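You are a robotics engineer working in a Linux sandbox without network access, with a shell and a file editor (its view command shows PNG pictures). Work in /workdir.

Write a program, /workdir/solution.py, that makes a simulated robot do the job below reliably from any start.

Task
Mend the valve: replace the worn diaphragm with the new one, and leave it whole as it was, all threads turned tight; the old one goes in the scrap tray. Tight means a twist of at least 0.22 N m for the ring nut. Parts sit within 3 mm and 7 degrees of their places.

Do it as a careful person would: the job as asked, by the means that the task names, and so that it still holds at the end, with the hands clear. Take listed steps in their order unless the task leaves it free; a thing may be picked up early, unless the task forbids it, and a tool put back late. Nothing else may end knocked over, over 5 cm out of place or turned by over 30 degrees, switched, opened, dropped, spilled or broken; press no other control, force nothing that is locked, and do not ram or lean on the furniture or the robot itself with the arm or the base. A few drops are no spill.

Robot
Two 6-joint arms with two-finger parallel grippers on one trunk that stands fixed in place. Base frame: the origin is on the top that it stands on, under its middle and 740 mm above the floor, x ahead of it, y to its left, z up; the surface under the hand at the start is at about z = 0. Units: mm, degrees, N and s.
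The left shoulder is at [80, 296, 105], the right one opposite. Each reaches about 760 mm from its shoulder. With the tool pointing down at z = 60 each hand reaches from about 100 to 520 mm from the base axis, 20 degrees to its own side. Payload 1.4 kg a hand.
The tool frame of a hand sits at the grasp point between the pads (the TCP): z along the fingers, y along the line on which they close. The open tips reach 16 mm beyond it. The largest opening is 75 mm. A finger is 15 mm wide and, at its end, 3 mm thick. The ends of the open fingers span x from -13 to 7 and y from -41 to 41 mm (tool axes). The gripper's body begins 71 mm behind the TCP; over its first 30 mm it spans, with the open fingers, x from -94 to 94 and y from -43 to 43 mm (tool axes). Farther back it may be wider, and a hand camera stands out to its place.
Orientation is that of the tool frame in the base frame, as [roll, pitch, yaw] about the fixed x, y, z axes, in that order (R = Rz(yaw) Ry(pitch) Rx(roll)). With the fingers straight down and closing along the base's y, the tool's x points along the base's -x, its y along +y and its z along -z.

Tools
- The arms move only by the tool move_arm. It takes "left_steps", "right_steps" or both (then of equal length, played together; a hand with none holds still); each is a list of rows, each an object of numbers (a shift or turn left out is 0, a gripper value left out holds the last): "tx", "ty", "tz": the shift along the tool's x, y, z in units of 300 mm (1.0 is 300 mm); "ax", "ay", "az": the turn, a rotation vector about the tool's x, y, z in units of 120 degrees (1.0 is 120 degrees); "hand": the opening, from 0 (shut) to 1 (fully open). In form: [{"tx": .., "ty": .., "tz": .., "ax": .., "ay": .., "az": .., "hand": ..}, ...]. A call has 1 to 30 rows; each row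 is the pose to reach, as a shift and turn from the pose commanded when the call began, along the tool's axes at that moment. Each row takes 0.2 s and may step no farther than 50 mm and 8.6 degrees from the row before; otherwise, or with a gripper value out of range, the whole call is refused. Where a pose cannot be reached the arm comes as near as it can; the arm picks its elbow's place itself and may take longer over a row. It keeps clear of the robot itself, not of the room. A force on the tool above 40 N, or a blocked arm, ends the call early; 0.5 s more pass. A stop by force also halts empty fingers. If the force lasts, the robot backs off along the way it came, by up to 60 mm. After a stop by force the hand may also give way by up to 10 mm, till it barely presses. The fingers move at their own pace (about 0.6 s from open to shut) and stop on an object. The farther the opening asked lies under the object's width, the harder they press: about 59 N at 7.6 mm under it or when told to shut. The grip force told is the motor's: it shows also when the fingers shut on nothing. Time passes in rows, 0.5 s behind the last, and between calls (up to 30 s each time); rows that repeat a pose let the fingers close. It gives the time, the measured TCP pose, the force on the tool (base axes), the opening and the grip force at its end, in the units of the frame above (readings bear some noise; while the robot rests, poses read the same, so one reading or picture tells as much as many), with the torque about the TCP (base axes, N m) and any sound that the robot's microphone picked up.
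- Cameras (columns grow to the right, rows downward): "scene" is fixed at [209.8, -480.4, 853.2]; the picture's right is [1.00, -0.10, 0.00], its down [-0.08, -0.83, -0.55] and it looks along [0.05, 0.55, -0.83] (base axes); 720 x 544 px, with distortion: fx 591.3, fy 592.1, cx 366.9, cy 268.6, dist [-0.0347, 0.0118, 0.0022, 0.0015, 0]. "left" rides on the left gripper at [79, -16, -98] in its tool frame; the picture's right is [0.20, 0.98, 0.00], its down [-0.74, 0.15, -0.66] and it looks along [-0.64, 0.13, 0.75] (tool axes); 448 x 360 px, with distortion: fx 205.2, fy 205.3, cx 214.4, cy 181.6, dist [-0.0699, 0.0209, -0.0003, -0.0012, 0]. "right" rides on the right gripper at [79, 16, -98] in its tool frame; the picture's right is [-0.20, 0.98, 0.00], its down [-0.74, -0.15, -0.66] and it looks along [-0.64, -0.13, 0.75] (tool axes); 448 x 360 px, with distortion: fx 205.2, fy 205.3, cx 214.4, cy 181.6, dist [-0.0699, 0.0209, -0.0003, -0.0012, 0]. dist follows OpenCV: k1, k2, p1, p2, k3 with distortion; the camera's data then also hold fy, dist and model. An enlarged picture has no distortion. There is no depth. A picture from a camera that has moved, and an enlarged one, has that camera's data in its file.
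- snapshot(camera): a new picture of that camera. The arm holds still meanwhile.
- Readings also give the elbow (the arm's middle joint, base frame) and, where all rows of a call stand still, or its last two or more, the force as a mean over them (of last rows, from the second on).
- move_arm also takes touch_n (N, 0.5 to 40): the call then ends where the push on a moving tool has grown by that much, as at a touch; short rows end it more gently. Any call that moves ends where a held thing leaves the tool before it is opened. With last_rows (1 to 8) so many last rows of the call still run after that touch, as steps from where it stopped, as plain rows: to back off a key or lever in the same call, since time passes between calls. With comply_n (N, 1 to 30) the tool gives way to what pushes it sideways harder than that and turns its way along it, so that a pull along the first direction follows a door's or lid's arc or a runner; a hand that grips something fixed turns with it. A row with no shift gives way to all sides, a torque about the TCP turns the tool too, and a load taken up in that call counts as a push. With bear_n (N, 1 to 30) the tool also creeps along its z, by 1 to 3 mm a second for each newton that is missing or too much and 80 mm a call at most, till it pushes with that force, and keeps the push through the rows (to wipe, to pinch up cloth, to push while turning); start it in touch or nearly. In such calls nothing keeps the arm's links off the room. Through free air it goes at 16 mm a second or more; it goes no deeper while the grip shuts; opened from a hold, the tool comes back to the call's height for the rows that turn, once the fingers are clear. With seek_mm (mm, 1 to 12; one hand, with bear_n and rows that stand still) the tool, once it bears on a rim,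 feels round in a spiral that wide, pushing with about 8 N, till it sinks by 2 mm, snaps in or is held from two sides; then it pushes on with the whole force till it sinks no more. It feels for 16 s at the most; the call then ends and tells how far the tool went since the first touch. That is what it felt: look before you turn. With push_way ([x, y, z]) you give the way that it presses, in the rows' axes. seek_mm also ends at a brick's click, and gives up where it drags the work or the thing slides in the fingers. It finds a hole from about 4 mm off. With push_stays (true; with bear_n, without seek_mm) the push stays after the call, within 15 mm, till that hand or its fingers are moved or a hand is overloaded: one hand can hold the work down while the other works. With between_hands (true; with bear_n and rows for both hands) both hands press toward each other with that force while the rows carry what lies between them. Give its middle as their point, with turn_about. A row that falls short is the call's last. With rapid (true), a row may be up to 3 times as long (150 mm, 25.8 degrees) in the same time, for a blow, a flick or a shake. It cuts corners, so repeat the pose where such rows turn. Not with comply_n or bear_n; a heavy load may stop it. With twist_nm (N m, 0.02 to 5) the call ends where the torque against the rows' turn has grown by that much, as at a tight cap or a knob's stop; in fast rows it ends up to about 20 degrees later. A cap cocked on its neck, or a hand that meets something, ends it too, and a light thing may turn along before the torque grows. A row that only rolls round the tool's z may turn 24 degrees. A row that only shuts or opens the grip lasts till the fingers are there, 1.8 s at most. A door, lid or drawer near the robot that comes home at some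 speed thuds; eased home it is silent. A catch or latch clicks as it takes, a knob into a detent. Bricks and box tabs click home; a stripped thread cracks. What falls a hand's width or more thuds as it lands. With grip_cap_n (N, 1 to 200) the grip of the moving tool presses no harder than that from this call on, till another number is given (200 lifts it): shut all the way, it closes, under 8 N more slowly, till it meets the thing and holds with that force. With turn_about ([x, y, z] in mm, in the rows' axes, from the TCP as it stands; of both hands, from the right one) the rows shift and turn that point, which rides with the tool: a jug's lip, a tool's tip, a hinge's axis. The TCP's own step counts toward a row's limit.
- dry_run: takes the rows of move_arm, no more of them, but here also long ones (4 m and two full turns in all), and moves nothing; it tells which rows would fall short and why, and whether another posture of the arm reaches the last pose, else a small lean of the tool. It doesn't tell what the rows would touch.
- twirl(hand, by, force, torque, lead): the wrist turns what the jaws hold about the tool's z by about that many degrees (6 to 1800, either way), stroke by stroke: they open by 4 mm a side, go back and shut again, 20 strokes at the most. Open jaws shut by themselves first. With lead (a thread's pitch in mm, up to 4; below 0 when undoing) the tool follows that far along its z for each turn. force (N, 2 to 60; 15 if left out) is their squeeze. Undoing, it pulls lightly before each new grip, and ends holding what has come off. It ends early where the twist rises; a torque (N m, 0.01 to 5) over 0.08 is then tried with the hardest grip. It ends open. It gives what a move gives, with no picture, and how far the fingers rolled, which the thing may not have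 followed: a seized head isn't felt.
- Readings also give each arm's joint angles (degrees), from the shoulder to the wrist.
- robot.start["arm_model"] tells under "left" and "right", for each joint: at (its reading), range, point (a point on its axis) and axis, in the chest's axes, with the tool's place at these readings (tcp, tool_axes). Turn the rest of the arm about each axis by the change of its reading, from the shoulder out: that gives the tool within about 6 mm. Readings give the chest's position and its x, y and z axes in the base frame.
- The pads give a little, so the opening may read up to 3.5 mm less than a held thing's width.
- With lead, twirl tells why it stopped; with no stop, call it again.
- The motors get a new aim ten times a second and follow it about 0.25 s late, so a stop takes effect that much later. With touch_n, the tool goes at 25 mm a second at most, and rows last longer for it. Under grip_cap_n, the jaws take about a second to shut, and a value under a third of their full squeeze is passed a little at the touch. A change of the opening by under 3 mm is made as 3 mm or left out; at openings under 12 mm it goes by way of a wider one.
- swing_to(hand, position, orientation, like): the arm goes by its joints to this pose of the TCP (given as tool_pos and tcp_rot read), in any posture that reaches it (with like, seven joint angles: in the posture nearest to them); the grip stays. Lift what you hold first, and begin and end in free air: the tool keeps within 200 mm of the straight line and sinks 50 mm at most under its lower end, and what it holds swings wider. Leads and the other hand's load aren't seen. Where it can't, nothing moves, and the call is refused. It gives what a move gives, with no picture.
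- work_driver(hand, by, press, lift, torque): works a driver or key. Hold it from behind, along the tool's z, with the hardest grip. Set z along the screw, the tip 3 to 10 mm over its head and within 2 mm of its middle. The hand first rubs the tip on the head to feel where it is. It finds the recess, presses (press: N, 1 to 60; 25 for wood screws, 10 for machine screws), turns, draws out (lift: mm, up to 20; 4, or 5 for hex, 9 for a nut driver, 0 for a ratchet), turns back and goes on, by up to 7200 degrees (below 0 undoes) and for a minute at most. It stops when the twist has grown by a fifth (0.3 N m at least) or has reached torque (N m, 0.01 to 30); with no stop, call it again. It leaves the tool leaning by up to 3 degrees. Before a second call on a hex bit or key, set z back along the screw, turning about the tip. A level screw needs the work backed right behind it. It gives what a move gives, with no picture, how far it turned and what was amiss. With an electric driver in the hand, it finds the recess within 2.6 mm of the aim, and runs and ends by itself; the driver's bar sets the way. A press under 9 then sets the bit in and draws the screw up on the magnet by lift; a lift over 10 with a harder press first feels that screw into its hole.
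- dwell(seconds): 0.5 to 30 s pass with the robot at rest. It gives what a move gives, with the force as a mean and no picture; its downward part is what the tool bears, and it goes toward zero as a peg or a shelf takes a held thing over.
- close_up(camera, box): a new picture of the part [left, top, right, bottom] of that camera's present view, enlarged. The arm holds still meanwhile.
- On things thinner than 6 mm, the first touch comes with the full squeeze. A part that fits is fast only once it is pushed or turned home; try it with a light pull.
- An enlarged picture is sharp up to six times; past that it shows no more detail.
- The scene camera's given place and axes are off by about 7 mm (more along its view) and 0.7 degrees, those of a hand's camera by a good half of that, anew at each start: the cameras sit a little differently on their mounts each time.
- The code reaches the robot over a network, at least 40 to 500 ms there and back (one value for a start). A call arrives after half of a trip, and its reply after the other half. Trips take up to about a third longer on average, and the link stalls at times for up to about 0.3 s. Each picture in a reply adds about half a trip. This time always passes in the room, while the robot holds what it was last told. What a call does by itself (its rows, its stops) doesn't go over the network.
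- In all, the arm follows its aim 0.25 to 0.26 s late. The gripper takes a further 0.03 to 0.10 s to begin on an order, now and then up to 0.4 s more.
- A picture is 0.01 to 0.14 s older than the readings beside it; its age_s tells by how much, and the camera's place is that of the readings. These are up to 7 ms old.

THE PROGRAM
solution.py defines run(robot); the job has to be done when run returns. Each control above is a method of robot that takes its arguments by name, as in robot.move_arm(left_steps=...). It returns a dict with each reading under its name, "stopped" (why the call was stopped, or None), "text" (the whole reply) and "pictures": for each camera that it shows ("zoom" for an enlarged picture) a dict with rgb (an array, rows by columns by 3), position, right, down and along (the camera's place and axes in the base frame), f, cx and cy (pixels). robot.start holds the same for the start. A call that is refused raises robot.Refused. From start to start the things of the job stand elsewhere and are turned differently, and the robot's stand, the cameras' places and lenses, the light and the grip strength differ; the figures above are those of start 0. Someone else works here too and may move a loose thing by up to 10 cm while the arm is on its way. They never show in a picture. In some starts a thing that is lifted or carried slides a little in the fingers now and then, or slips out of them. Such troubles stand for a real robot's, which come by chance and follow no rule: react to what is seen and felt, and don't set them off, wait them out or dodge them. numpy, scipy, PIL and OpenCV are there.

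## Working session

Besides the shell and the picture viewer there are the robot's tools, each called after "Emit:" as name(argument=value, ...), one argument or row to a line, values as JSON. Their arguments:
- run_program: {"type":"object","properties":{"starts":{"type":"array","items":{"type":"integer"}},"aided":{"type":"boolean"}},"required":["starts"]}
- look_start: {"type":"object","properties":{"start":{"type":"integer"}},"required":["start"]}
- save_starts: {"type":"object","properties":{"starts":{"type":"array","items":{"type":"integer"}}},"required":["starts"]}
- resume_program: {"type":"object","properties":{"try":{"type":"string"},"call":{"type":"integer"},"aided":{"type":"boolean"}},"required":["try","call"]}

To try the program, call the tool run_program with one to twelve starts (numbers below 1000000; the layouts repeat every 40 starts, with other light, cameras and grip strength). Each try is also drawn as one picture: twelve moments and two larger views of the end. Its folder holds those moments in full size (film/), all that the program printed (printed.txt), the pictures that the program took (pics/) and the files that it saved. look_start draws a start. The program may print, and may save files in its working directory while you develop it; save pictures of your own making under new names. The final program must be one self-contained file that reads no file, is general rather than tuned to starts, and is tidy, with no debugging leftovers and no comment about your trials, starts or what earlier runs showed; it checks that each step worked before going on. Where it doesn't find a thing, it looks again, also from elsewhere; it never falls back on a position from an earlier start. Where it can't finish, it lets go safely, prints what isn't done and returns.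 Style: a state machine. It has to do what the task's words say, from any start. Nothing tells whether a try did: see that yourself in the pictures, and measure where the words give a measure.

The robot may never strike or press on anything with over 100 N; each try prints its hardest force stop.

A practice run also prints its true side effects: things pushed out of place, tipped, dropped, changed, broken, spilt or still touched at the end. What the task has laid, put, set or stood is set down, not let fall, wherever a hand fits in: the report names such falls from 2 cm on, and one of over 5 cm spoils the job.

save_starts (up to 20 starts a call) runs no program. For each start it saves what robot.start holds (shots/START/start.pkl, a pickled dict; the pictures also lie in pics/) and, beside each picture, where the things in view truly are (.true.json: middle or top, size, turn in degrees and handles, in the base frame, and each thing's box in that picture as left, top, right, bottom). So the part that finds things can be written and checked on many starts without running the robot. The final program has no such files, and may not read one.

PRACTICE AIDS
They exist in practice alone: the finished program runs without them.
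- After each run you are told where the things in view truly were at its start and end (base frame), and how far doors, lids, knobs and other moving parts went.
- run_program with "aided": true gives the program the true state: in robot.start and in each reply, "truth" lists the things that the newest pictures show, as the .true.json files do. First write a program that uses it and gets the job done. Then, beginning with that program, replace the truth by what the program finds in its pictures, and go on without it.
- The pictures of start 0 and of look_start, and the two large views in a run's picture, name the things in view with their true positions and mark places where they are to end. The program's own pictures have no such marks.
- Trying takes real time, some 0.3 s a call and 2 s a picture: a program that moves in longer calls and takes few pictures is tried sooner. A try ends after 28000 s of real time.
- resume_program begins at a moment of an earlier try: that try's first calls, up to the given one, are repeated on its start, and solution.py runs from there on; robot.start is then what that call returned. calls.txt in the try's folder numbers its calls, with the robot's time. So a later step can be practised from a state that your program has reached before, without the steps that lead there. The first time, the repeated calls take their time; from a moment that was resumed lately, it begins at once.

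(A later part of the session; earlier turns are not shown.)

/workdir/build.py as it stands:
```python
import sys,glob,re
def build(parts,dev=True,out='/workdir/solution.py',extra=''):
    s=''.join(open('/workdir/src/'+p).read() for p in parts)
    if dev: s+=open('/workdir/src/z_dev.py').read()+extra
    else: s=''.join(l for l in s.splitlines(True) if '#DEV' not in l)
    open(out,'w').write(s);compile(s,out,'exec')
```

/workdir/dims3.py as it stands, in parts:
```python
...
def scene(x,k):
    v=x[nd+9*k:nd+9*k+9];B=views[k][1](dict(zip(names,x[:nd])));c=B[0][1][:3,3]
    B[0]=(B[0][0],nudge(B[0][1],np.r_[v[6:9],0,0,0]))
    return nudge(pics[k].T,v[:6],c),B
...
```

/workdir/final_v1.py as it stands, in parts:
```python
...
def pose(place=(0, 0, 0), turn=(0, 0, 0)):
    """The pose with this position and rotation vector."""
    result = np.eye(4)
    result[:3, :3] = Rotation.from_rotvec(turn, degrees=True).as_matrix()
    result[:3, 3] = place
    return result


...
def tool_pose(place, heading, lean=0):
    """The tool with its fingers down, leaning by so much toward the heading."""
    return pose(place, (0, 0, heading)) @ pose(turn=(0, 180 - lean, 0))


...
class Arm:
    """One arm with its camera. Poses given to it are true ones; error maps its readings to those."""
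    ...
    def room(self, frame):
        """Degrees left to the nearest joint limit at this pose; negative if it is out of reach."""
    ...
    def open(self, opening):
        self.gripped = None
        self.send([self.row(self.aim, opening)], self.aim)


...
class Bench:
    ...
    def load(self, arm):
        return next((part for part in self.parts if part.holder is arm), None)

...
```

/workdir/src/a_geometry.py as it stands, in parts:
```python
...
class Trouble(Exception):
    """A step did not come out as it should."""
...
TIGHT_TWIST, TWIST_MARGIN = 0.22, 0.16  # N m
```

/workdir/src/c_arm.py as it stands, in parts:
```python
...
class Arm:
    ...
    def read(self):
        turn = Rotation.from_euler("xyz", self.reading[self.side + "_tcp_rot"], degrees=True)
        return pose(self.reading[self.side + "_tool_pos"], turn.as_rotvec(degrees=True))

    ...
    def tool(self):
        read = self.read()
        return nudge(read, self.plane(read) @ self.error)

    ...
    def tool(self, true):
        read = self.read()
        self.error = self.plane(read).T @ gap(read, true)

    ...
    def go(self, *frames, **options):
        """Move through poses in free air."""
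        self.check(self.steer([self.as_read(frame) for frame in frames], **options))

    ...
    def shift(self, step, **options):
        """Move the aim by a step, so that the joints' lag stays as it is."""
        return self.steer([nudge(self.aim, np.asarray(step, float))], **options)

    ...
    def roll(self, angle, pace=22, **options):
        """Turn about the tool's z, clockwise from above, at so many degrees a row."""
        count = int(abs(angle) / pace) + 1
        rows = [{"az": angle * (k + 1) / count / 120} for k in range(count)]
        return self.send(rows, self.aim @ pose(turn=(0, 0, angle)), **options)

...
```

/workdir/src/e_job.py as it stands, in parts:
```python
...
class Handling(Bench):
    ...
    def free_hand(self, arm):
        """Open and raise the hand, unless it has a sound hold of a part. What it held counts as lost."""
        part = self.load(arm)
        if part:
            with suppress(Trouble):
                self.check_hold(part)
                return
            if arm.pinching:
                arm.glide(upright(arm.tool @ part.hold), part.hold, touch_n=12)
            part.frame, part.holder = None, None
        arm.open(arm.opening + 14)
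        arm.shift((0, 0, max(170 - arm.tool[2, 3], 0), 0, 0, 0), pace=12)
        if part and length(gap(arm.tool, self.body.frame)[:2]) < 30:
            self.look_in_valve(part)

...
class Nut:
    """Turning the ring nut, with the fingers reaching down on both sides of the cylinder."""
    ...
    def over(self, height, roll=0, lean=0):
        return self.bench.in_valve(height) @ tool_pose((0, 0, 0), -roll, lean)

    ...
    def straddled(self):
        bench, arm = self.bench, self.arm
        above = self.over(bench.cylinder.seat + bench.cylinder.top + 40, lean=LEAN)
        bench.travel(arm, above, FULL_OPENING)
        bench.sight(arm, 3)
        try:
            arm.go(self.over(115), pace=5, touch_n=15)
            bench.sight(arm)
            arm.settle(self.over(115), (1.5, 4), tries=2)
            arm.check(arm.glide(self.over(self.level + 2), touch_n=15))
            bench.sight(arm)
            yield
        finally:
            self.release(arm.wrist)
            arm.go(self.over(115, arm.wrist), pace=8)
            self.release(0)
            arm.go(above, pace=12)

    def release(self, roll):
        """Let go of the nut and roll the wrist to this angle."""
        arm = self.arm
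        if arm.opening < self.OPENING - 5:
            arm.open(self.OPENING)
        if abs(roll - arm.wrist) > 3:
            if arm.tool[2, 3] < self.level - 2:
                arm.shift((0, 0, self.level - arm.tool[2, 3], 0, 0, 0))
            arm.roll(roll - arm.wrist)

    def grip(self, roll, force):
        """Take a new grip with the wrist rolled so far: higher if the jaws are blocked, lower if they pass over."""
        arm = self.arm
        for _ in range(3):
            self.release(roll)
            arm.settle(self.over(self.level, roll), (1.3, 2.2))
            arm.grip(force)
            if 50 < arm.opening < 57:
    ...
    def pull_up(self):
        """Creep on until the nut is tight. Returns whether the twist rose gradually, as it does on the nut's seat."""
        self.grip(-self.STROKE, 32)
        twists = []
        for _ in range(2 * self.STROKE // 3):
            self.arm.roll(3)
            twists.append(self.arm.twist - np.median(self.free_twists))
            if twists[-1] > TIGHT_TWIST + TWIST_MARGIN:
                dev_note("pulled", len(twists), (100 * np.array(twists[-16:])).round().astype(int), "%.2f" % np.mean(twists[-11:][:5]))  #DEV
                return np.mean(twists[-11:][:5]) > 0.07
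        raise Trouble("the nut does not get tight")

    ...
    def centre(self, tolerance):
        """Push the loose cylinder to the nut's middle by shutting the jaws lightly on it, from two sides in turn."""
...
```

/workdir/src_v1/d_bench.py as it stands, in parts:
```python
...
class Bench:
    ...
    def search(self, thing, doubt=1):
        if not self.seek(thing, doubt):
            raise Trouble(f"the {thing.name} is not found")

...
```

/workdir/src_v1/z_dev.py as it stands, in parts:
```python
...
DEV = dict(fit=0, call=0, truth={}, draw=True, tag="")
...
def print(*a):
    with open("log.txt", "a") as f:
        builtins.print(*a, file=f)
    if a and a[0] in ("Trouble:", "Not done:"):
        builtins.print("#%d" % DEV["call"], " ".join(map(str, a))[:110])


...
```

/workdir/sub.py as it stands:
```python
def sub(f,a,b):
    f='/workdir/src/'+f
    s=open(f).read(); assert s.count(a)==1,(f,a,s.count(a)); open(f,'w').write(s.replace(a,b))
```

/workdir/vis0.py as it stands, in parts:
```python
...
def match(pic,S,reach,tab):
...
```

```bash
cd /workdir; sed -n 655,700p runs/082_start448/log.txt | cut -c1-330; cat src/d_bench.py | sed -n '/def travel/,/def [a-z_]*(self/p' | head -80
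```

```text
        TRUTH ring nut ([310.0, 0.0, 72.0], 0) 39.0
#402 [578] l open<release<straddled n1 : at [289.6  -0.2  82. ] lag [31.7 20.4  2.2  2.4 -3.4  2.8] F [1.0, -1.9, -2.0] M [0.06, -0.07, 0.08] w 71.9 g 0.1  
#403 [579] l go<straddled<__exit__ n6 : at [296.7   3.5  92.2] lag [25.6 15.3 22.8 -1.7  1.4  4.5] F [-0.4, -0.6, -2.6] M [0.01, -0.09, 0.02] w 71.9 g 0.0  ['left hand out of reach, approached as far as the arm can: row 3 (row 3: joint 6 at its end (1 is at the shoulder); short by 9.0 mm and 1.0 degrees)']
Trouble: the left arm was stopped: fell short
#405 [581] l open<free_hand<free_hands n1 : at [296.9   3.2  94.1] lag [ 1.8  1.5 -0.1 -0.4  0.4  0.9] F [-0.4, 0.5, -2.2] M [-0.02, -0.04, 0.03] w 74.9 g 0.1  
#406 [582] l shift<free_hand<free_hands n7 : at [297.5   4.2 139.6] lag [ 1.2  0.5 30.3  0.   0.5  0.8] F [0.0, 1.5, -2.7] M [-0.04, -0.03, 0.0] w 74.9 g 0.0  ['left hand out of reach, approached as far as the arm can: row 5 (row 5: joint 4, 6 at its end (1 is at the shoulder); short by 10.0 mm and 0.0 degrees)']
#407 [583] r open<free_hand<free_hands n1 : at [ 180.8 -444.3  189.3] lag [ 1.3 -1.2  0.7 -0.1 -0.1 -0.2] F [-0.4, -0.8, 0.0] M [0.03, -0.01, 0.03] w 74.9 g 0.1  
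#408 [584] r shift<free_hand<free_hands n1 : at [ 180.8 -444.3  189.3] lag [ 1.3 -1.2  0.7 -0.1 -0.1 -0.2] F [0.1, -1.7, 0.2] M [-0.02, 0.01, 0.02] w 74.9 g 0.1  
=== STATE TIGHTEN_NUT call 408 real 920 error [('left', array([-0.1, 10.4, -4.4,  1.9, -3.3, -0.8])), ('right', array([ 0. ,  0. , -3.4, -2.4,  3.4, -0. ]))]
#410 [586] l go<cross<travel n2 : at [297.5   4.2 140.2] lag [ 0.2 -0.2 36.8  0.1  0.2 -0. ] F [0.8, -1.0, -2.0] M [0.0, -0.03, 0.04] w 74.9 g 0.1  ['left hand out of reach, approached as far as the arm can: row 1 (row 1: joint 4, 6 at its end (1 is at the shoulder); short by 15.0 mm and 0.0 degrees)']
Trouble: the left arm was stopped: fell short
#412 [587] l open<free_hand<free_hands n1 : at [297.6   4.2 140.3] lag [-0.1 -0.   2.9  0.1  0.2 -0. ] F [-0.4, -0.8, -1.5] M [-0.04, -0.05, 0.03] w 74.9 g 0.1  
#413 [588] l shift<free_hand<free_hands n3 : at [297.6   3.7 144.4] lag [-0.1  0.5 28.5  0.8  0.6 -0. ] F [3.1, -5.0, 2.0] M [0.03, 0.0, -0.01] w 74.9 g 0.1  ['left hand out of reach, approached as far as the arm can: row 1 (row 1: joint 4, 6 at its end (1 is at the shoulder); short by 8.0 mm and 0.0 degrees)']
#414 [589] r open<free_hand<free_hands n1 : at [ 180.8 -444.3  189.3] lag [ 1.3 -1.2  0.7 -0.1 -0.1 -0.2] F [0.1, -0.8, 0.6] M [-0.02, 0.01, 0.06] w 74.9 g 0.0  
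#415 [590] r shift<free_hand<free_hands n1 : at [ 180.8 -444.3  189.3] lag [ 1.3 -1.2  0.7 -0.1 -0.1 -0.2] F [-0.8, 0.4, 1.0] M [0.01, -0.01, 0.0] w 74.9 g 0.0  
=== STATE TIGHTEN_NUT call 415 real 927 error [('left', array([-0.1, 10.4, -4.4,  1.9, -3.3, -0.8])), ('right', array([ 0. ,  0. , -3.4, -2.4,  3.4, -0. ]))]
#417 [591] l go<cross<travel n2 : at [296.6   4.7 144.7] lag [ 1.2 -1.2 32.9 -0.4 -0.1  0.1] F [0.9, -1.6, -1.7] M [0.0, -0.01, -0.01] w 74.9 g 0.0  ['left hand out of reach, approached as far as the arm can: row 1 (row 1: joint 4, 6 at its end (1 is at the shoulder); short by 13.0 mm and 0.0 degrees)']
Trouble: the left arm was stopped: fell short
#419 [592] l open<free_hand<free_hands n1 : at [296.7   4.7 144.8] lag [ 0.  -0.1  2.9 -0.3 -0.1  0.1] F [0.8, -0.2, -1.3] M [-0.01, -0.01, 0.02] w 74.9 g 0.0  
#420 [594] l shift<free_hand<free_hands n3 : at [295.9   4.6 148.3] lag [ 0.8 -0.  24.6  0.2  0.3  0.2] F [3.9, -5.5, 1.8] M [0.0, 0.09, -0.06] w 74.9 g 0.0  ['left hand out of reach, approached as far as the arm can: row 1 (row 1: joint 4, 6 at its end (1 is at the shoulder); short by 7.0 mm and 0.0 degrees)']
#421 [594] r open<free_hand<free_hands n1 : at [ 180.8 -444.3  189.3] lag [ 1.3 -1.2  0.7 -0.1 -0.1 -0.2] F [0.0, 0.6, 0.0] M [0.01, -0.01, -0.01] w 74.9 g 0.0  
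#422 [595] r shift<free_hand<free_hands n1 : at [ 180.8 -444.3  189.3] lag [ 1.3 -1.2  0.7 -0.1 -0.1 -0.2] F [0.1, 0.2, 0.4] M [0.04, 0.0, 0.0] w 74.9 g 0.0  
=== STATE TIGHTEN_NUT call 422 real 934 error [('left', array([-0.1, 10.4, -4.4,  1.9, -3.3, -0.8])), ('right', array([ 0. ,  0. , -3.4, -2.4,  3.4, -0. ]))]
#424 [597] l go<cross<travel n2 : at [295.8   4.9 150.2] lag [ 0.3 -0.5 27.5  0.2  0.2 -0. ] F [2.4, -3.2, 1.0] M [0.0, 0.0, -0.02] w 74.9 g 0.1  ['left hand out of reach, approached as far as the arm can: row 1 (row 1: joint 4, 6 at its end (1 is at the shoulder); short by 11.0 mm and 0.0 degrees)']
#425 [598] l go<cross<travel n20 : at [295.4   8.3 151.9] lag [ 26.9  10.5  32.1 -12.    5.2 124. ] F [-1.2, 1.5, -3.0] M [0.01, 0.0, -0.02] w 74.9 g 0.0  ['left hand out of reach, approached as far as the arm can: row 2 (row 2: joint 4 at its end (1 is at the shoulder); short by 7.0 mm and 7.0 degrees)']
Trouble: the left arm was stopped: fell short
#427 [599] l open<free_hand<free_hands n1 : at [295.6   8.4 152.1] lag [1.7 0.6 2.  0.  0.1 1. ] F [-0.2, 0.0, -0.8] M [0.01, -0.03, -0.05] w 74.9 g 0.0  
#428 [600] l shift<free_hand<free_hands n2 : at [296.7   7.9 154. ] lag [ 0.6  1.2 18.   0.3  0.2  0.9] F [-0.4, 0.8, -3.8] M [-0.04, 0.0, 0.01] w 74.9 g 0.1  ['left hand out of reach, approached as far as the arm can: row 1 (row 1: joint 4 at its end (1 is at the shoulder); short by 7.0 mm and 0.0 degrees)']
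#429 [601] r open<free_hand<free_hands n1 : at [ 180.8 -444.3  189.3] lag [ 1.3 -1.2  0.7 -0.1 -0.1 -0.2] F [1.1, 0.0, 0.2] M [-0.02, 0.02, 0.03] w 74.9 g 0.0  
#430 [602] r shift<free_hand<free_hands n1 : at [ 180.8 -444.3  189.3] lag [ 1.3 -1.2  0.7 -0.1 -0.1 -0.2] F [-0.5, 0.0, -1.1] M [0.03, 0.0, -0.02] w 74.9 g 0.0  
=== STATE TIGHTEN_NUT call 430 real 943 error [('left', array([-0.1, 10.4, -4.4,  1.9, -3.3, -0.8])), ('right', array([ 0. ,  0. , -3.4, -2.4,  3.4, -0. ]))]
#432 [604] l go<cross<travel n1 : at [296.6   7.  157.2] lag [ 0.3  0.6 11.2  0.6  0.4  0.1] F [1.5, -2.6, 1.0] M [0.01, 0.01, -0.03] w 74.9 g 0.0  ['left hand out of reach, approached as far as the arm can: row 1 (row 1: joint 4 at its end (1 is at the shoulder); short by 8.0 mm and 1.0 degrees)']
#433 [608] l go<cross<travel n18 : at [319.8  19.2 182.6] lag [ 2.1  0.2  1.4  0.8 -0.1  1. ] F [5.6, -7.5, 4.4] M [0.07, 0.07, -0.12] w 74.9 g 0.0  
     fit 117 measure  n 273 inl 0.88 x [ 0.62 -0.38 -4.22 -0.7   0.37 -0.4 ] sd [0.21 0.15 0.33 0.23 0.36 0.13]
#435 [612] l go<straddled<__enter__ n15 {'touch_n': 15}: at [320.3  19.3 121.2] lag [ 1.5  0.1 -6.2  1.6  1.8 -0.2] F [-3.1, 3.3, -2.1] M [-0.01, 0.0, -0.02] w 74.9 g 0.0  
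     fit 118 measure  n 283 inl 0.88 x [-0.41 -0.83  3.56  0.46 -0.38  0.22] sd [0.2  0.16 0.32 0.28 0.36 0.12]
#437 [614] l settle<straddled<__enter__ n1 : at [321.3  20.9 117.6] lag [ 1.1 -1.3 -5.7  2.9  2.1 -0.1] F [-2.0, 1.9, -0.9] M [0.0, -0.02, 0.04] w 74.9 g 0.1  ['left hand out of reach, approached as far as the arm can: row 1 (row 1: joint 4 at its end (1 is at the shoulder); short by 3.0 mm and 3.0 degrees)']
#438 [615] l settle<straddled<__enter__ n1 : at [321.1  21.  116.6] lag [ 1.1 -2.1 -4.6  3.   1.9 -0. ] F [0.4, -0.5, 1.4] M [0.03, -0.01, -0.01] w 74.9 g 0.0  
#439 [616] l shift<glide<straddled n4 {'touch_n': 15}: at [321.5  20.2 102.5] lag [ 0.7 -1.4 -2.1  0.6  0.3 -0. ] F [1.0, 0.0, 2.8] M [0.06, 0.03, 0.03] w 74.9 g 0.2  
#440 [618] l shift<glide<straddled n4 {'touch_n': 15}: at [321.8  19.5  89.4] lag [ 0.5 -1.1 -2.   0.5  0.2 -0. ] F [0.8, -1.1, 1.7] M [0.01, 0.02, 0.01] w 74.9 g 0.1  
     fit 119 measure  n 269 inl 0.88 x [-0.53 -0.66  0.31  0.07 -0.05  0.01] sd [0.19 0.16 0.3  0.28 0.35 0.13]
#442 [620] l roll<release<grip n6 : at [323.2  20.2  82. ] lag [-0.4 -1.1  5.1 -0.  -0.8  0.4] F [5.3, -4.5, 2.0] M [0.04, 0.03, -0.09] w 74.9 g 0.1  
#443 [621] l settle<grip<run_down n1 : at [321.2  21.1  84. ] lag [ 0.2 -2.2  6.4 -0.2 -0.9  0.5] F [0.9, -0.4, -1.1] M [-0.04, -0.02, -0.03] w 74.9 g 0.0  
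#444 [622] l settle<grip<run_down n1 : at [321.4  20.4  88.3] lag [ 0.9 -1.3  2.  -0.2 -0.9  0.5] F [-1.1, 1.4, -2.8] M [-0.04, -0.01, -0.06] w 74.9 g 0.1  
        TRUTH ring nut ([310.0, 0.0, 72.0], 0) 40.0
#445 [624] l grip<grip<run_down n1 {'grip_cap_n': 25}: at [324.   18.3  90.7] lag [-1.7  0.8 -0.4  0.2 -0.1  0.1] F [1.8, -0.4, 1.0] M [0.04, 0.18, -0.07] w 53.5 g 22.6  
    def travel(self, arm, goal, opening=None):
        """Take the hand through free air to the goal, with the other arm out of its way."""
        self.go_home(*(other for other in self.arms if other is not arm))
        self.cross(arm, goal, opening)

    def cross(self, arm, goal, opening=None):
```

```bash
cd /workdir; cat src/d_bench.py
```

```text
# ------------------------------------------------------------------------------ the things

@dataclass(eq=False)
class Thing:
    """Something to be found by its colour. Its frame lies in the middle of its foot."""
    name: str
    shape: list
    colour: str
    turns: tuple = (0,)  # The turns about its z that are tried when it is sought.
    frame: np.ndarray = None
    seated: bool = False  # Whether it sits in the valve.

    @property
    def twirl(self):
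        """How far its turn about z is left free in a fit."""
        return 15 if len(self.turns) > 1 else 0.01

    @property
    def top(self):
        return max(s.corners[:, 2].max() for s in self.shape)

    def solids(self):
        return [] if self.frame is None else placed(self.shape, self.frame)


@dataclass(eq=False)
class Part(Thing):
    """A part of the valve, or the parts that are carried together."""
    width: float = 0  # Between the fingers.
    opening: float = 0  # Of the fingers, to pass over it.
    slack: float = 16  # By how much the fingers open to let it go.
    grip: float = 0  # Height of the grasp above its foot.
    seat: float = 0  # Height of its foot in the valve.
    entry: float = 0  # Height of its foot when it has just come clear of the valve.
    hanging: list = None  # Its shape in the air, where that differs.
    holder: Arm = None
    hold: np.ndarray = None  # Its frame in the holder's tool frame.

    @property
    def hover(self):
        """How far above the grasp the finger tips are well clear of it."""
        return self.top + 40 - self.grip

    @property
    def slid(self):
        """Whether it hangs too low in the fingers to be carried safely."""
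        return inverse(self.hold)[2, 3] > self.grip + 5

    def fills(self, arm):
        return arm.holding and abs(arm.opening - self.width) < 4

    def planned_hold(self, lean):
        return inverse(tool_pose((-3, 0, self.grip), 0, lean))

    def solids(self):
        return placed(self.hanging or self.shape, self.holder.tool @ self.hold) if self.holder else super().solids()


def diaphragm(name, colour):
    return Part(name, diaphragm_shape(colour), colour, width=13.5, opening=30, slack=9, grip=27, seat=62, entry=70)


class Obstacles:
    """Solids as the upright prisms that hold them."""

    def __init__(self, solids):
        self.prisms = [(ConvexHull(s.corners[:, :2]).equations, s.corners[:, 2].max()) for s in solids]

    def gaps(self, points):
        """How far each point lies beside and above each prism."""
        beside = [(points[:, :2] @ edges[:, :2].T + edges[:, 2]).max(axis=1) for edges, _ in self.prisms]
        return np.array(beside), np.array([points[:, 2] - top for _, top in self.prisms])

    def clearance(self, points):
        return np.maximum(*self.gaps(points)).min()

    def lift(self, points):
        """How far the points must rise to pass well over everything near them."""
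        beside, above = self.gaps(points)
        return np.max(18 - above[beside < 25], initial=0)


# ------------------------------------------------------------------------------- the bench

FOUND, SPOTTED = 0.55, 0.62  # The share of an outline that must be seen, where it is expected and elsewhere.
CELL = 10
CELLS = np.stack(np.meshgrid(np.arange(0, 600, CELL), np.arange(-650, 650, CELL), 0), axis=-1)[:, :, 0]


class Bench:
    """What is known of the things on the mat, and how the arms get about among them."""

    def __init__(self, robot):
        self.arms = [Arm(robot, "left"), Arm(robot, "right")]
        self.scene = Camera(robot, "scene")
        self.body = Thing("valve body", BODY, "steel")
        self.tray = Thing("scrap tray", TRAY, "brass", turns=tuple(range(0, 180, 30)))
        self.worn, self.new = diaphragm("worn diaphragm", "brown"), diaphragm("new diaphragm", "white")
        self.piston = Part("piston", PISTON + placed(SPRING, pose((0, 0, 22))), "brass",
                           width=27.5, opening=50, grip=19, seat=76, entry=88)
        self.cylinder = Part("air cylinder", CYLINDER + NUT, "blue", width=36.5, opening=66, grip=40, seat=70,
                             entry=133, hanging=CYLINDER + placed(NUT, pose((0, 0, NUT_TIGHT - 70))))
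        self.parts = [self.worn, self.new, self.piston, self.cylinder]
        self.bare = np.zeros(CELLS.shape[:2], bool)
        self.fitter = None  # The arm that works at the valve.

    def load(self, arm):
        return next((part for part in self.parts if part.holder is arm), None)

    def solids(self, *but):
        return [s for thing in (self.body, self.tray, *self.parts) if thing not in but for s in thing.solids()]

    def obstacles(self, *but):
        """The things and the robot's stand, but for these things and the feet of these arms."""
        return Obstacles(self.solids(*but) + [TRUNK] + [arm.foot for arm in self.arms if arm not in but])

    def around(self, thing):
        """Everything else that a picture of the thing may show."""
        return self.solids(thing) + [s for arm in self.arms for s in arm.fingers()]

    def in_valve(self, height):
        """The frame on the valve's axis at this height."""
        place = self.body.frame[:2, 3]
        return pose((*place, height), (0, 0, self.fitter.heading(place)))

    def seat(self, part):
        part.frame, part.seated, part.holder = self.in_valve(part.seat), True, None

    # ---- finding things

    def measure(self, camera, shape, guess, spread, others, span=0):
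        """The shape's pose in a close-up of where it should be; None if it is not seen there."""
        picture = camera.close_up(apply(guess, corners_of(shape)), 6 + span)
        found, score = locate(picture, shape, guess, spread, others, span) if picture else (None, 0)
        return found if score > FOUND else None

    def sight(self, arm, doubt=1):
        """Correct the arm's readings by a look at the valve's body."""
        for doubt in (doubt, 3 * doubt):
            found = self.measure(arm.camera, BODY, self.body.frame, np.repeat((3, 1), 3) * doubt,
                                 self.around(self.body), span=4 * doubt)
            if found is not None:
                arm.tool = self.body.frame @ inverse(found) @ arm.tool
                return
        raise Trouble("the valve is not seen")

    def spot(self, camera, thing, picture=None, doubt=1):
        """Seek the thing all over the camera's view. Returns whether it was found."""
        picture, others = picture or camera.snapshot(), self.around(thing)
        spread = np.r_[np.array([15, 15, 4, 1.5, 1.5]) * doubt, thing.twirl]
        span = 10 + np.ptp(corners_of(thing.shape), axis=0).max() / 8
        for place in patches(picture, thing.shape, thing.colour, others)[:3]:
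            guesses = [pose(place, (0, 0, turn)) for turn in thing.turns]
            zoom = camera.close_up(np.vstack([apply(guess, corners_of(thing.shape)) for guess in guesses]), span)
            fits = [locate(zoom, thing.shape, guess, spread, others, span) for guess in guesses if zoom]
            frame, score = max(fits, key=lambda fit: fit[1], default=(None, 0))
            dev_spot(camera, thing, place, frame, score)  #DEV
            if score > SPOTTED:
                thing.frame = frame
                return True
        return False

    def sweep(self):
        """The hands' cameras, each when it has come to its next point of view."""
        for arm in sorted(self.arms, key=lambda arm: self.load(arm) is not None):
            for swing in (-60, -5, 50):
                self.travel(arm, arm.lookout(swing * arm.outward))
                yield arm.camera

    def seek(self, thing, doubt=1):
        """Seek the thing from all points of view. Returns whether it was found."""
        return any(self.spot(camera, thing, doubt=doubt) for camera in chain([self.scene], self.sweep(), [self.scene]))

    def search(self, thing, doubt=1):
        if not self.seek(thing, doubt):
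            raise Trouble(f"the {thing.name} is not found")

    def find_valve(self):
        """Find the whole valve, choose the arm for it, and level both arms' readings by it."""
        self.body.frame = None
        for part in self.parts:
            part.frame = None
        shape = BODY + placed(self.cylinder.hanging, pose((0, 0, self.cylinder.seat)))
        valve = Thing("valve", shape, "blue", turns=tuple(range(0, 180, 30)))
        self.search(valve, doubt=3)
        place = valve.frame[:2, 3]
        self.arms.sort(key=lambda arm: length(place - arm.base))
        self.fitter = self.arms[0]
        for arm in reversed(self.arms):
            self.travel(arm, arm.lookout(arm.heading(place)))
            if self.spot(arm.camera, valve, doubt=3):
                tip = np.degrees(np.cross(valve.frame[:3, 2], (0, 0, 1)))
                level = upright(nudge(valve.frame, np.r_[0, 0, 0, tip], arm.tool[:3, 3]))
                arm.tool = level @ inverse(valve.frame) @ arm.tool
            elif arm is self.fitter:
                raise Trouble("the valve is not seen from close by")
        self.body.frame = level
        for part in (self.worn, self.piston, self.cylinder):
            self.seat(part)

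    def survey(self):
        """Note from all points of view where the mat is bare, and find the tray and the new diaphragm."""
        for camera in self.sweep():
            picture = camera.snapshot()
            self.bare |= picture.shows_mat(CELLS)
            for thing in (self.tray, self.new):
                if thing.frame is None:
                    self.spot(camera, thing, picture)
        for thing in (self.tray, self.new):
            if thing.frame is None:
                self.search(thing, doubt=2)

    # ---- choosing poses and ways

    def stance(self, arm, part, hold, place, *but):
        """The best frame for the part to stand in at this place while it is held like this, or None."""
        obstacles, hand = self.obstacles(part, *but), hand_points(part.opening)
        sight_line = np.linspace((0, 0, 12), apply(inverse(hold), arm.mount[:3, 3]), 12)[1:]

        def cost(roll):
            frame = pose(place, (0, 0, arm.heading(place) + roll))
            clearance = obstacles.clearance(apply(frame @ inverse(hold), hand))
            return abs(roll) / 10 - min(clearance, 22) - min(obstacles.clearance(apply(frame, sight_line)), 14)

        frames = (pose(place, (0, 0, arm.heading(place) + roll)) for roll in sorted(range(-80, 81, 20), key=cost))
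        return next((frame for frame in frames if self.has_room(arm, part, hold, frame, *but)), None)

    def has_room(self, arm, part, hold, frame, *but):
        """Whether the hand can come down on the part in this frame. Close to the arm's foot, the robot is asked."""
        high, low = (raised(frame, height) @ inverse(hold) for height in (part.hover + 15, 0))
        hand = apply(low, hand_points(part.opening))
        if self.obstacles(part, arm, *but).clearance(hand) < 3 or min(arm.room(high), arm.room(low)) < 4:
            return False
        closer = pose(arm.plane(low)[:3, :3] @ (-7, 0, 0))
        return (Obstacles([arm.foot]).clearance(hand) > 3
                or arm.can_go(*self.way(arm, high)[1::2], closer @ high, closer @ low))

    def fitting(self, arm, part, hold):
        """The part's frame on its seat, if it can be worked there while it is held like this; else None."""
        heights = (part.seat, part.entry + 12)
        if arm is self.fitter and all(arm.room(self.in_valve(z) @ inverse(hold)) > 1 for z in heights):
            return self.in_valve(part.seat)
        return None

    def free_spot(self, part, takers):
        """A frame on the bare mat where the part can be set down, and taken up again by these arms."""
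        arm, cells = part.holder, CELLS.reshape(-1, 3)
        apart = self.obstacles(part).gaps(cells)[0].min(axis=0)
        known = ndimage.median_filter(self.bare, 3) | (apart < 35).reshape(self.bare.shape)
        room = ndimage.distance_transform_edt(np.pad(known, 1))[1:-1, 1:-1] * CELL
        bare = room.ravel()
        merit = np.minimum(apart, 100) - 0.2 * np.linalg.norm(cells - (arm.tool @ part.hold)[:3, 3], axis=1)
        for user in {arm, *takers}:
            outward = cells[:, :2] - user.base
            reach = np.linalg.norm(outward, axis=1)
            merit -= np.maximum(235 - reach, 0) + 0.3 * np.maximum(reach - 310, 0) + 2 * np.maximum(reach - 460, 0)
            # The gripper's body overhangs the spot on its outward side.
            beyond = (cells[:, :2] - cells[0, :2] + 45 * outward / np.maximum(reach, 1)[:, None]) / CELL
            bare = np.minimum(bare, ndimage.map_coordinates(room, beyond.T[::-1], order=1) - 15)
        merit += np.minimum(bare, 80)
        merit[(bare < 40) | (apart < 45)] = -np.inf
        for index in np.argsort(-merit)[:120:3]:
            frame = self.stance(arm, part, part.hold, cells[index]) if np.isfinite(merit[index]) else None
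            if frame is not None and all(self.stance(taker, part, part.planned_hold(LEAN), cells[index]) is not None
                                         for taker in takers):
                return frame
        raise Trouble(f"there is no free spot for the {part.name}")

    def way(self, arm, goal):
        """Poses along the straight line to the goal, but wide of the arm's base and over what is in between.

        A part is carried as low as that allows.
        """
        start, part = arm.tool, self.load(arm)
        points = hand_points(arm.opening)
        if part:
            points = np.vstack([points, apply(inverse(start), corners_of(part.solids()))[::4]])
        obstacles = self.obstacles(part, arm)
        ends = [end[:3, 3] - (*arm.base, 0) for end in (start, goal)]
        radii, distance = [length(end[:2]) for end in ends], length(ends[1] - ends[0])
        first, last = (pose(turn=(0, 0, -bearing(end))) @ frame for end, frame in zip(ends, (start, goal)))
        frames = []
        for share in np.linspace(0, 1, 3 + int(distance / 22)):
            place = ends[0] + share * (ends[1] - ends[0])
            frame = nudge(first, share * gap(first, last))
            height = min(start[2, 3], goal[2, 3]) if part and 0 < share < 1 else place[2]
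            nearest = min(230, max(radii), radii[0] + share * distance, radii[1] + (1 - share) * distance)
            frame[:3, 3] = max(length(place[:2]), nearest), 0, height
            frames.append(pose((*arm.base, 0), (0, 0, bearing(place))) @ frame)
        heights = np.array([frame[2, 3] + obstacles.lift(apply(frame, points)) for frame in frames])
        heights = np.minimum(np.maximum.accumulate(heights), np.maximum.accumulate(heights[::-1])[::-1])
        heights = np.maximum(heights, np.r_[heights[:1], heights[:-1]].clip(max=heights[1:].max()))
        return [raised(frame, height - frame[2, 3]) for frame, height in zip(frames, heights)]

    def travel(self, arm, goal, opening=None):
        """Take the hand through free air to the goal, with the other arm out of its way."""
        self.go_home(*(other for other in self.arms if other is not arm))
        self.cross(arm, goal, opening)

    def cross(self, arm, goal, opening=None):
        first, *way = self.way(arm, goal)
        if first[2, 3] > arm.tool[2, 3] + 8:
            arm.go(first, pace=20)
        arm.go(*way, opening=opening)
        if way[-1][2, 3] > goal[2, 3] + 5:
            arm.go(goal, pace=20)

    def go_home(self, *arms):
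        for arm in arms:
            if length(gap(arm.tool, arm.home)[:3]) > 40:
                self.cross(arm, arm.home)
```

```bash
cd /workdir; grep -l "joint 4" runs/0[4-8]*/log.txt | wc -l; ls -d runs/0[4-8]*/log.txt | wc -l; for f in $(grep -l "joint 4" runs/0[4-8]*/log.txt); do echo $f $(grep -c "joint 4" $f) $(grep "joint 4" $f | grep -c -E "roll<|<grip|<centre"); done | head -40; cat > reach4.py <<'E'
import pickle, json, glob, numpy as np, importlib.util, types
spec=importlib.util.spec_from_file_location('s','final_v1.py'); s=importlib.util.module_from_spec(spec); spec.loader.exec_module(s)
st=pickle.load(open('shots/0/start.pkl','rb'))
rb=types.SimpleNamespace(start=st)
arm=s.Arm(rb,'left')
for r in (220,250,280,310,340,370,390,410):
    print(r,[round(arm.room(s.pose((*arm.base,0),(0,0,-20))@s.tool_pose((r,0,z),0,0)),1) for z in (87,100,115,130)])
rs=[]
for k in range(40):
    f=glob.glob(f'shots/{k}/pics/*scene.true.json')
    if not f: continue
    t=json.load(open(f[0]))
    t=t['things'] if isinstance(t,dict) and 'things' in t else t
    for x in t:
        if 'body' in x['name']:
            p=np.array(x.get('middle') or x.get('top'))[:2]
            rs.append((round(min(np.linalg.norm(p-(60,300)),np.linalg.norm(p-(60,-300)))),k))
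print(sorted(rs))
E
python3 reach4.py
```

```text
2
54
runs/052_start289/log.txt 1 0
runs/082_start448/log.txt 17 3
220 [21.3, 18.3, 14.8, 11.4]
250 [21.0, 18.0, 14.7, 11.3]
280 [20.0, 17.1, 13.7, 10.3]
310 [18.2, 15.3, 11.9, 8.5]
340 [15.6, 12.6, 9.2, 5.7]
370 [11.9, 8.9, 5.2, 1.4]
390 [8.6, 5.5, 1.6, -2.6]
410 [4.3, 0.7, -3.9, -9.5]
[]
```

```bash
cd /workdir; ls shots | tr '\n' ' '; ls shots/0 shots/0/pics; python3 - <<'E'
import json,glob,numpy as np
rs=[]
for k in range(40):
    f=glob.glob(f'/workdir/shots/{k}/**/*scene*.true.json',recursive=True)
    if not f: continue
    t=json.load(open(f[0]))
    if k==0: print(str(t)[:600])
    t=t['things'] if isinstance(t,dict) and 'things' in t else t
    for x in t:
        if 'cylinder' in x['name']:
            p=np.array(x.get('middle') or x.get('top'))[:2]
            rs.append((round(min(np.linalg.norm(p-(60,300)),np.linalg.norm(p-(60,-300)))),k))
print(sorted(rs))
E
```

```text
0 1 10 11 12 13 14 15 16 17 18 19 2 20 21 22 23 24 25 26 27 28 29 3 30 31 32 33 34 35 36 37 38 39 4 5 6 7 8 9 shots/0:
pics
start.pkl

shots/0/pics:
000_left.json
000_left.png
000_left.true.json
000_right.json
000_right.png
000_right.true.json
000_scene.json
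000_scene.png
000_scene.true.json
{'time_s': 0.0, 'things': [{'name': 'new diaphragm', 'centre': [318.0, 217.0, 13.0], 'size': [34.0, 34.0, 26.0], 'yaw': -49.0, 'tilt': 0, 'foot_top_z': [0.0, 26.0], 'box': [378, 192, 395, 207]}, {'name': 'air cylinder', 'centre': [310.0, 100.0, 107.0], 'size': [44.0, 44.0, 74.0], 'yaw': -90.0, 'tilt': 0, 'foot_top_z': [70.0, 144.0], 'box': [379, 199, 405, 237]}, {'name': 'ring nut', 'centre': [310.0, 100.0, 72.0], 'size': [54.0, 54.0, 18.0], 'yaw': -90.0, 'tilt': 0, 'foot_top_z': [63.0, 81.0], 'box': [374, 217, 409, 247]}, {'name': 'scrap tray', 'top': [370.0, -230.0, 4.0], 'size': [112.0, 92.Traceback (most recent call last):
  File "<stdin>", line 11, in <module>
IndexError: too many indices for array: array is 0-dimensional, but 1 were indexed
```

```bash
cd /workdir; python3 - <<'E'
import json,glob,numpy as np
rs=[]
for k in range(40):
    t=json.load(open(f'shots/{k}/pics/000_scene.true.json'))['things']
    for x in t:
        if 'cylinder' in x['name']:
            p=np.array(x['centre'])[:2]
            rs.append((round(min(np.linalg.norm(p-(60,300)),np.linalg.norm(p-(60,-300)))),k,tuple(p.astype(int).tolist())))
print(sorted(rs))
E
```

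```text
[(180, 6, (160, -150)), (212, 35, (210, -150)), (224, 3, (260, -200)), (224, 15, (260, -200)), (224, 17, (260, -200)), (224, 18, (260, -200)), (250, 9, (210, -100)), (250, 21, (210, -100)), (269, 4, (310, 200)), (269, 7, (310, 200)), (269, 12, (310, 200)), (269, 13, (310, -200)), (269, 20, (310, 200)), (269, 23, (310, -200)), (269, 24, (310, 200)), (269, 29, (310, 200)), (269, 30, (310, 200)), (269, 31, (310, 200)), (269, 34, (310, 200)), (269, 39, (310, 200)), (283, 28, (260, -100)), (292, 2, (310, -150)), (292, 5, (310, -150)), (292, 19, (310, -150)), (292, 26, (310, -150)), (292, 27, (310, -150)), (292, 32, (310, -150)), (292, 38, (310, -150)), (320, 0, (310, 100)), (320, 1, (310, 100)), (320, 10, (310, -100)), (320, 11, (310, 100)), (320, 14, (310, 100)), (320, 16, (310, 100)), (320, 22, (310, 100)), (320, 25, (310, 100)), (320, 33, (310, 100)), (320, 36, (310, 100)), (320, 37, (310, 100)), (391, 8, (310, 0))]
```

```bash
cd /workdir; grep -h "note pulled" runs/08[0-2]_*/log.txt | cut -c10-140; grep -n "TWIST" src/*.py
```

```text
 pulled 18 [-5  2 -1  2  1  3  1 18 21 17 31 -3 30 33 30 50] 0.12
 pulled 18 [ 2  5  5  3  7  3 11 10 18 20 21 16 32  1 34 56] 0.12
 pulled 22 [-1  1  8 13  2 24 22 30 29 35 27 32 14 -3 23 41] 0.28
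 pulled 20 [-3  0  3  2  7 -2  5 16  4 23 34  0 29  1 35 45] 0.09
 pulled 19 [ 2  4  4  1  6  2 15 16 -2 28 29 15 37  1 33 46] 0.12
 pulled 19 [-2  2 -1  3  6  2 -3  5 11 11 15 24 28  1 33 40] 0.05
 pulled 37 [ 7 -1  0 -3  7  3  6 14 12 21 21 30 10 34 35 39] 0.11
 pulled 18 [-2 -2  0 -4  0 -4 -3 16  1 19 23 22 34 33 32 54] 0.06
 pulled 40 [-2  0  7 13 -3 21 25 18 27 19 12 30 34 20 36 55] 0.22
 pulled 17 [  4   2   0  -2 -10   1   2   7   3   9  15  10  25   5  18  40] 0.04
 pulled 40 [-5  2 -1  1 -1  7  2 13  1 21 30  3 34  8 26 62] 0.09
 pulled 22 [-1 -9  2 -2  0 -1  8  9 18 26 28  5 37 36 38 65] 0.12
 pulled 43 [-2 -1 -3 -1  3  8  7 11 -3 22 26 22 29 34 34 44] 0.09
 pulled 16 [-7  0  1 -1  1  2  9 10 12 16 -2  2 34 -3 33 51] 0.10
 pulled 24 [ 5  0 -5  3  0  1 23 26 22 20 21 20 30  3 20 42] 0.18
 pulled 20 [ 2 -2 -1 -2  2  6  3 11 18 20 23 29 34 34 36 45] 0.12
src/a_geometry.py:186:TIGHT_TWIST, TWIST_MARGIN = 0.22, 0.16  # N m
src/e_job.py:393:            if twists[-1] > TIGHT_TWIST + TWIST_MARGIN:
```

```bash
cd /workdir; sed -n '/def tighten(self)/,/^# ---/p' src_v1/e_job.py | head -50; ls -d runs/*/log.txt | awk -F/ '{print substr($2,1,3)}' | uniq -c | tr '\n' ' '; cat tl.py
```

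```text
    def tighten(self):
        """Returns whether the nut is tight and right down; if it is not, it has jammed."""
        with self.straddled():
            for _ in range(4):
                running = self.run_down()
                if self.pull_up(running + TWIST_MARGIN + TIGHT_TWIST):
                    found = self.where()
                    return found[2, 3] < NUT_TIGHT + 2 and tilt(found) < 4
        raise Trouble("the nut does not get tight")


# ---------------------------------------------------------------------------------- the job
    def tighten(self):
        nut = Nut(self.bench)
        if not nut.tighten():
            nut.undo()
            raise Jammed("the nut jammed before it was down")

    def recover(self, trouble):
        """Free the hands, and return the state to go on with."""
        self.failures[self.state] += 1
        self.free_hands()
        if self.failures[self.state] >= self.TRIES:
            self.give_up()
            return State.DONE
        if isinstance(trouble, Stuck) and self.state is State.LIFT_CYLINDER:
            return State.UNDO_NUT
        return State.FIT_CYLINDER if isinstance(trouble, Jammed) else self.state

    def free_hands(self):
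        for arm in self.bench.arms:
            with suppress(*self.troubles):
                self.bench.free_hand(arm)

    def give_up(self):
        bench = self.bench
        for action in (bench.empty_hands, self.free_hands, lambda: bench.go_home(*bench.arms)):
            with suppress(*self.troubles):
                action()
        print("Not done:", "; ".join(state.value for state in self.state.onward()[:-1]))


def run(robot):
    robot = DevRobot(robot)  #DEV
    if DEV.get("resume"): return dev_resume(robot).run()  #DEV
    Job(robot).run()
      1 024      12 025      12 026      12 027      12 028       1 029       1 030      12 031      12 032      12 033       1 047       1 048       1 049       1 050       1 051       1 052       1 053       1 054       1 055       1 056       1 057       1 058       1 059       1 060       1 061       1 062       1 063       1 064       1 065       1 066       1 067       1 068       1 069       1 070       1 071       1 072       1 073       8 074       1 075       1 076       1 077       1 078       1 079       1 080       1 081      12 082 """tl.py RUN... : the tightening, in short"""
import glob,re,sys
for name in sys.argv[1:]:
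  for d in sorted(glob.glob('runs/'+name+'*')):
    L=open(d+'/log.txt').read().split('\n')
    if any('STATE TIGHTEN' in l for l in L): L=L[[i for i,l in enumerate(L) if 'STATE TIGHTEN' in l][0]:]
    out=[];yaw=None;last=None
    for i,l in enumerate(L):
        m=re.search(r'TRUTH ring nut .* (\S+)$',l)
        if m: yaw=m[1][:-2]
        m=re.match(r'#\d+ \[(\d+)\] \w (\S+) .* M \[.*, (\S+)\] w (\S+)',l)
        if m:
            who=m[2]
            if last and last[0].startswith('roll<pull_up') and not who.startswith('roll<pull_up'): out.append('TIGHT(%s@%s)'%(last[1],last[2]))
            if who.startswith('roll<run_down') and 'STOP' in l: out.append('stop(%s@%s)'%(m[3],yaw))
            if who.startswith('roll<release<centre'): out.append('/')
            if who.startswith('grip<centre') and float(m[4])>45: out.append('NUT!')
            last=(who,m[3],yaw)
        m=re.search(r'note pulled (\d+) \[(.*)\] (\S+)',l)
        if m: out.append('n%s[%s] ramp %s'%(m[1],' '.join(m[2].split()[-13:]),m[3]))
        m=re.search(r'note offsets (\S+) (\S+) score (\S+)',l)
        if m: out.append(m[1].replace('0.','.')+('' if float(m[3])>0.7 else '?'))
        if l.startswith(('Trouble','Not done')): out.append(l)
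    print(d[5:],' '.join(out))
```

```bash
cd /workdir; python3 - <<'E'
import glob,re
n=0
for d in sorted(glob.glob('runs/03[1-3]_*')):
    L=open(d+'/log.txt').read().split('\n')
    seq=[];yaw=None
    for l in L:
        m=re.search(r'TRUTH ring nut .* (\S+)$',l)
        if m: yaw=m[1]
        m=re.match(r'#\d+ \[(\d+)\] \w (\S+) n(\d+) .* M \[.*, (\S+)\] w (\S+)',l)
        if m and m[2].startswith('roll<pull_up'): seq.append(int(round(float(m[4])*100)))
    print(d[5:],len(seq),seq[-14:],yaw)
E
sed -n '/def pull_up/,/def tighten/p' src_v1/e_job.py
```

```text
031_start176 4 [12, 30, 37, 61] -11.0
031_start181 9 [10, 20, 26, 33, 32, 37, 47, 44, 63] -63.0
031_start207 6 [13, 10, 12, 13, 39, 64] -13.0
031_start212 13 [10, 32, 43, 44, 12, 10, 8, 12, 11, 11, 8, 35, 57] -12.0
031_start213 7 [14, 30, 35, 29, 36, 43, 56] -67.0
031_start215 5 [10, 33, 35, 37, 49] -59.0
031_start221 9 [15, 19, 29, 29, 35, 33, 43, 47, 52] -59.0
031_start225 9 [12, 18, 21, 27, 31, 35, 46, 43, 50] -58.0
031_start226 6 [15, 31, 20, 41, 47, 56] -60.0
031_start233 2 [24, 51] -63.0
031_start234 8 [19, 25, 20, 12, 41, 48, 48, 57] -68.0
031_start235 5 [25, 43, 44, 46, 53] -82.0
032_start241 0 [] -147.0
032_start242 9 [21, 43, 40, 37, 33, 27, 44, 45, 60] -17.0
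032_start243 0 [] -1.0
032_start244 0 [] -23.0
032_start245 0 [] 32.0
032_start246 0 [] -45.0
032_start247 6 [28, 35, 43, 34, 25, 51] -68.0
032_start248 0 [] 32.0
032_start249 0 [] -97.0
032_start250 0 [] 30.0
032_start251 0 [] -90.0
032_start254 0 [] -23.0
033_start280 8 [29, 42, 44, 46, 33, 26, 41, 56] -63.0
033_start281 7 [25, 27, 23, 27, 47, 48, 55] -57.0
033_start282 10 [23, 40, 37, 31, 23, 17, 38, 43, 46, 57] -63.0
033_start283 11 [28, 42, 41, 41, 38, 35, 27, 21, 30, 46, 53] -72.0
033_start284 18 [9, 15, 12, 10, 13, 40, 36, 31, 21, 30, 21, 24, 33, 57] -19.0
033_start286 4 [4, 41, 37, 58] -52.0
033_start288 8 [18, 29, 34, 20, 27, 37, 46, 61] -62.0
033_start289 8 [21, 37, 44, 44, 38, 27, 37, 51] -63.0
033_start294 9 [22, 37, 39, 36, 22, 25, 45, 49, 58] -65.0
033_start303 6 [22, 29, 36, 48, 46, 50] -61.0
033_start304 11 [34, 36, 41, 49, 47, 43, 40, 28, 33, 46, 59] -55.0
033_start307 9 [19, 35, 31, 44, 37, 36, 25, 39, 51] -63.0
    def pull_up(self, twist):
        """Creep on until the twist reads so much. Returns whether it came to that."""
        self.grip(-20, 32)
        for _ in range(14):
            self.arm.roll(2)
            if self.arm.twist > twist:
                return True
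        return False

    def tighten(self):
```

```bash
cd /workdir; cp -r src src_ctx10; cat > ed5.py <<'E'
from sub import sub
sub('e_job.py', '''        finally:
            self.release(arm.wrist)
            arm.go(self.over(115, arm.wrist), pace=8)
            self.release(0)
            arm.go(above, pace=12)
''', '''        finally:
            self.release(0)
            arm.go(self.over(115), pace=8)
            arm.go(above, pace=12)
''')
sub('e_job.py', '''        """Let go of the nut and roll the wrist to this angle."""
        arm = self.arm
        if arm.opening < self.OPENING - 5:
            arm.open(self.OPENING)
        if abs(roll - arm.wrist) > 3:
            if arm.tool[2, 3] < self.level - 2:
                arm.shift((0, 0, self.level - arm.tool[2, 3], 0, 0, 0))
            arm.roll(roll - arm.wrist)
''', '''        """Let go of the nut and roll the wrist to this angle.

        Above the nut's level a joint's end may cut the roll short; it is then finished lower down.
        """
        arm = self.arm
        if arm.opening < self.OPENING - 5:
            arm.open(self.OPENING)
        for again in (False, True, True):
            if abs(roll - arm.wrist) < (8 if again else 3):
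                return
            if again or arm.tool[2, 3] < self.level - 2:
                arm.shift((0, 0, self.level - arm.tool[2, 3], 0, 0, 0))
            arm.roll(roll - arm.wrist)
        if abs(roll - arm.wrist) > 8:
            raise Trouble("the wrist does not roll")
''')
sub('e_job.py', '''        for _ in range(2 * self.STROKE // 3):
            self.arm.roll(3)
''', '''        for _ in range(70):
            self.arm.roll(3)
''')
sub('e_job.py', '''                with suppress(Trouble):
                    self.centre(tolerance)
''', '''                with suppress(Trouble):
                    if not DEV.get("nocentre") or tolerance < 0.12:  #DEV
                     self.centre(tolerance)  #DEV
                    if DEV.get("nocentre") is None: continue_ = 1  #DEV
                    #FINAL self.centre(tolerance)
''') if False else None
sub('a_geometry.py', 'TIGHT_TWIST, TWIST_MARGIN = 0.22, 0.16', 'TIGHT_TWIST, TWIST_MARGIN = 0.22, 0.2')
E
PYTHONPATH=. python3 ed5.py; cat mk.py
```

```text
"""mk.py [final] [stop=STATE] [resume=run/stateNNNN.pkl] [nodraw] [extra=file]"""
import sys,base64,re
from build import build
P=['a_geometry.py','b_vision.py','c_arm.py','d_bench.py','e_job.py']
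extra=''
for a in sys.argv[1:]:
    k,_,v=a.partition('=')
    if k=='stop': extra+='\nDEV["stop"]=%r\n'%v
    if k=='nodraw': extra+='\nDEV["draw"]=False\n'
    if k=='extra': extra+=open(v).read()
    if k=='resume': extra+='\nDEV["resume"]=%r\nDEV["from"]=%d\n'%(base64.b64encode(open(v,'rb').read()).decode(),int(re.search(r'state(\d+)',v)[1]))
build(P,dev='final' not in sys.argv,extra=extra)
```

```bash
cd /workdir; cat > x_nocentre.py <<'E'

_centre = Nut.centre
_pull = Nut.pull_up
def _c(self, tolerance):
    if tolerance < 0.12:
        _centre(self, tolerance)
def _p(self):
    DEV["pulls"] = DEV.get("pulls", 0) + 1
    return _pull(self) and DEV["pulls"] > 1
Nut.centre, Nut.pull_up = _c, _p
E
python3 mk.py nodraw extra=x_nocentre.py
```

```text
(no output)
```

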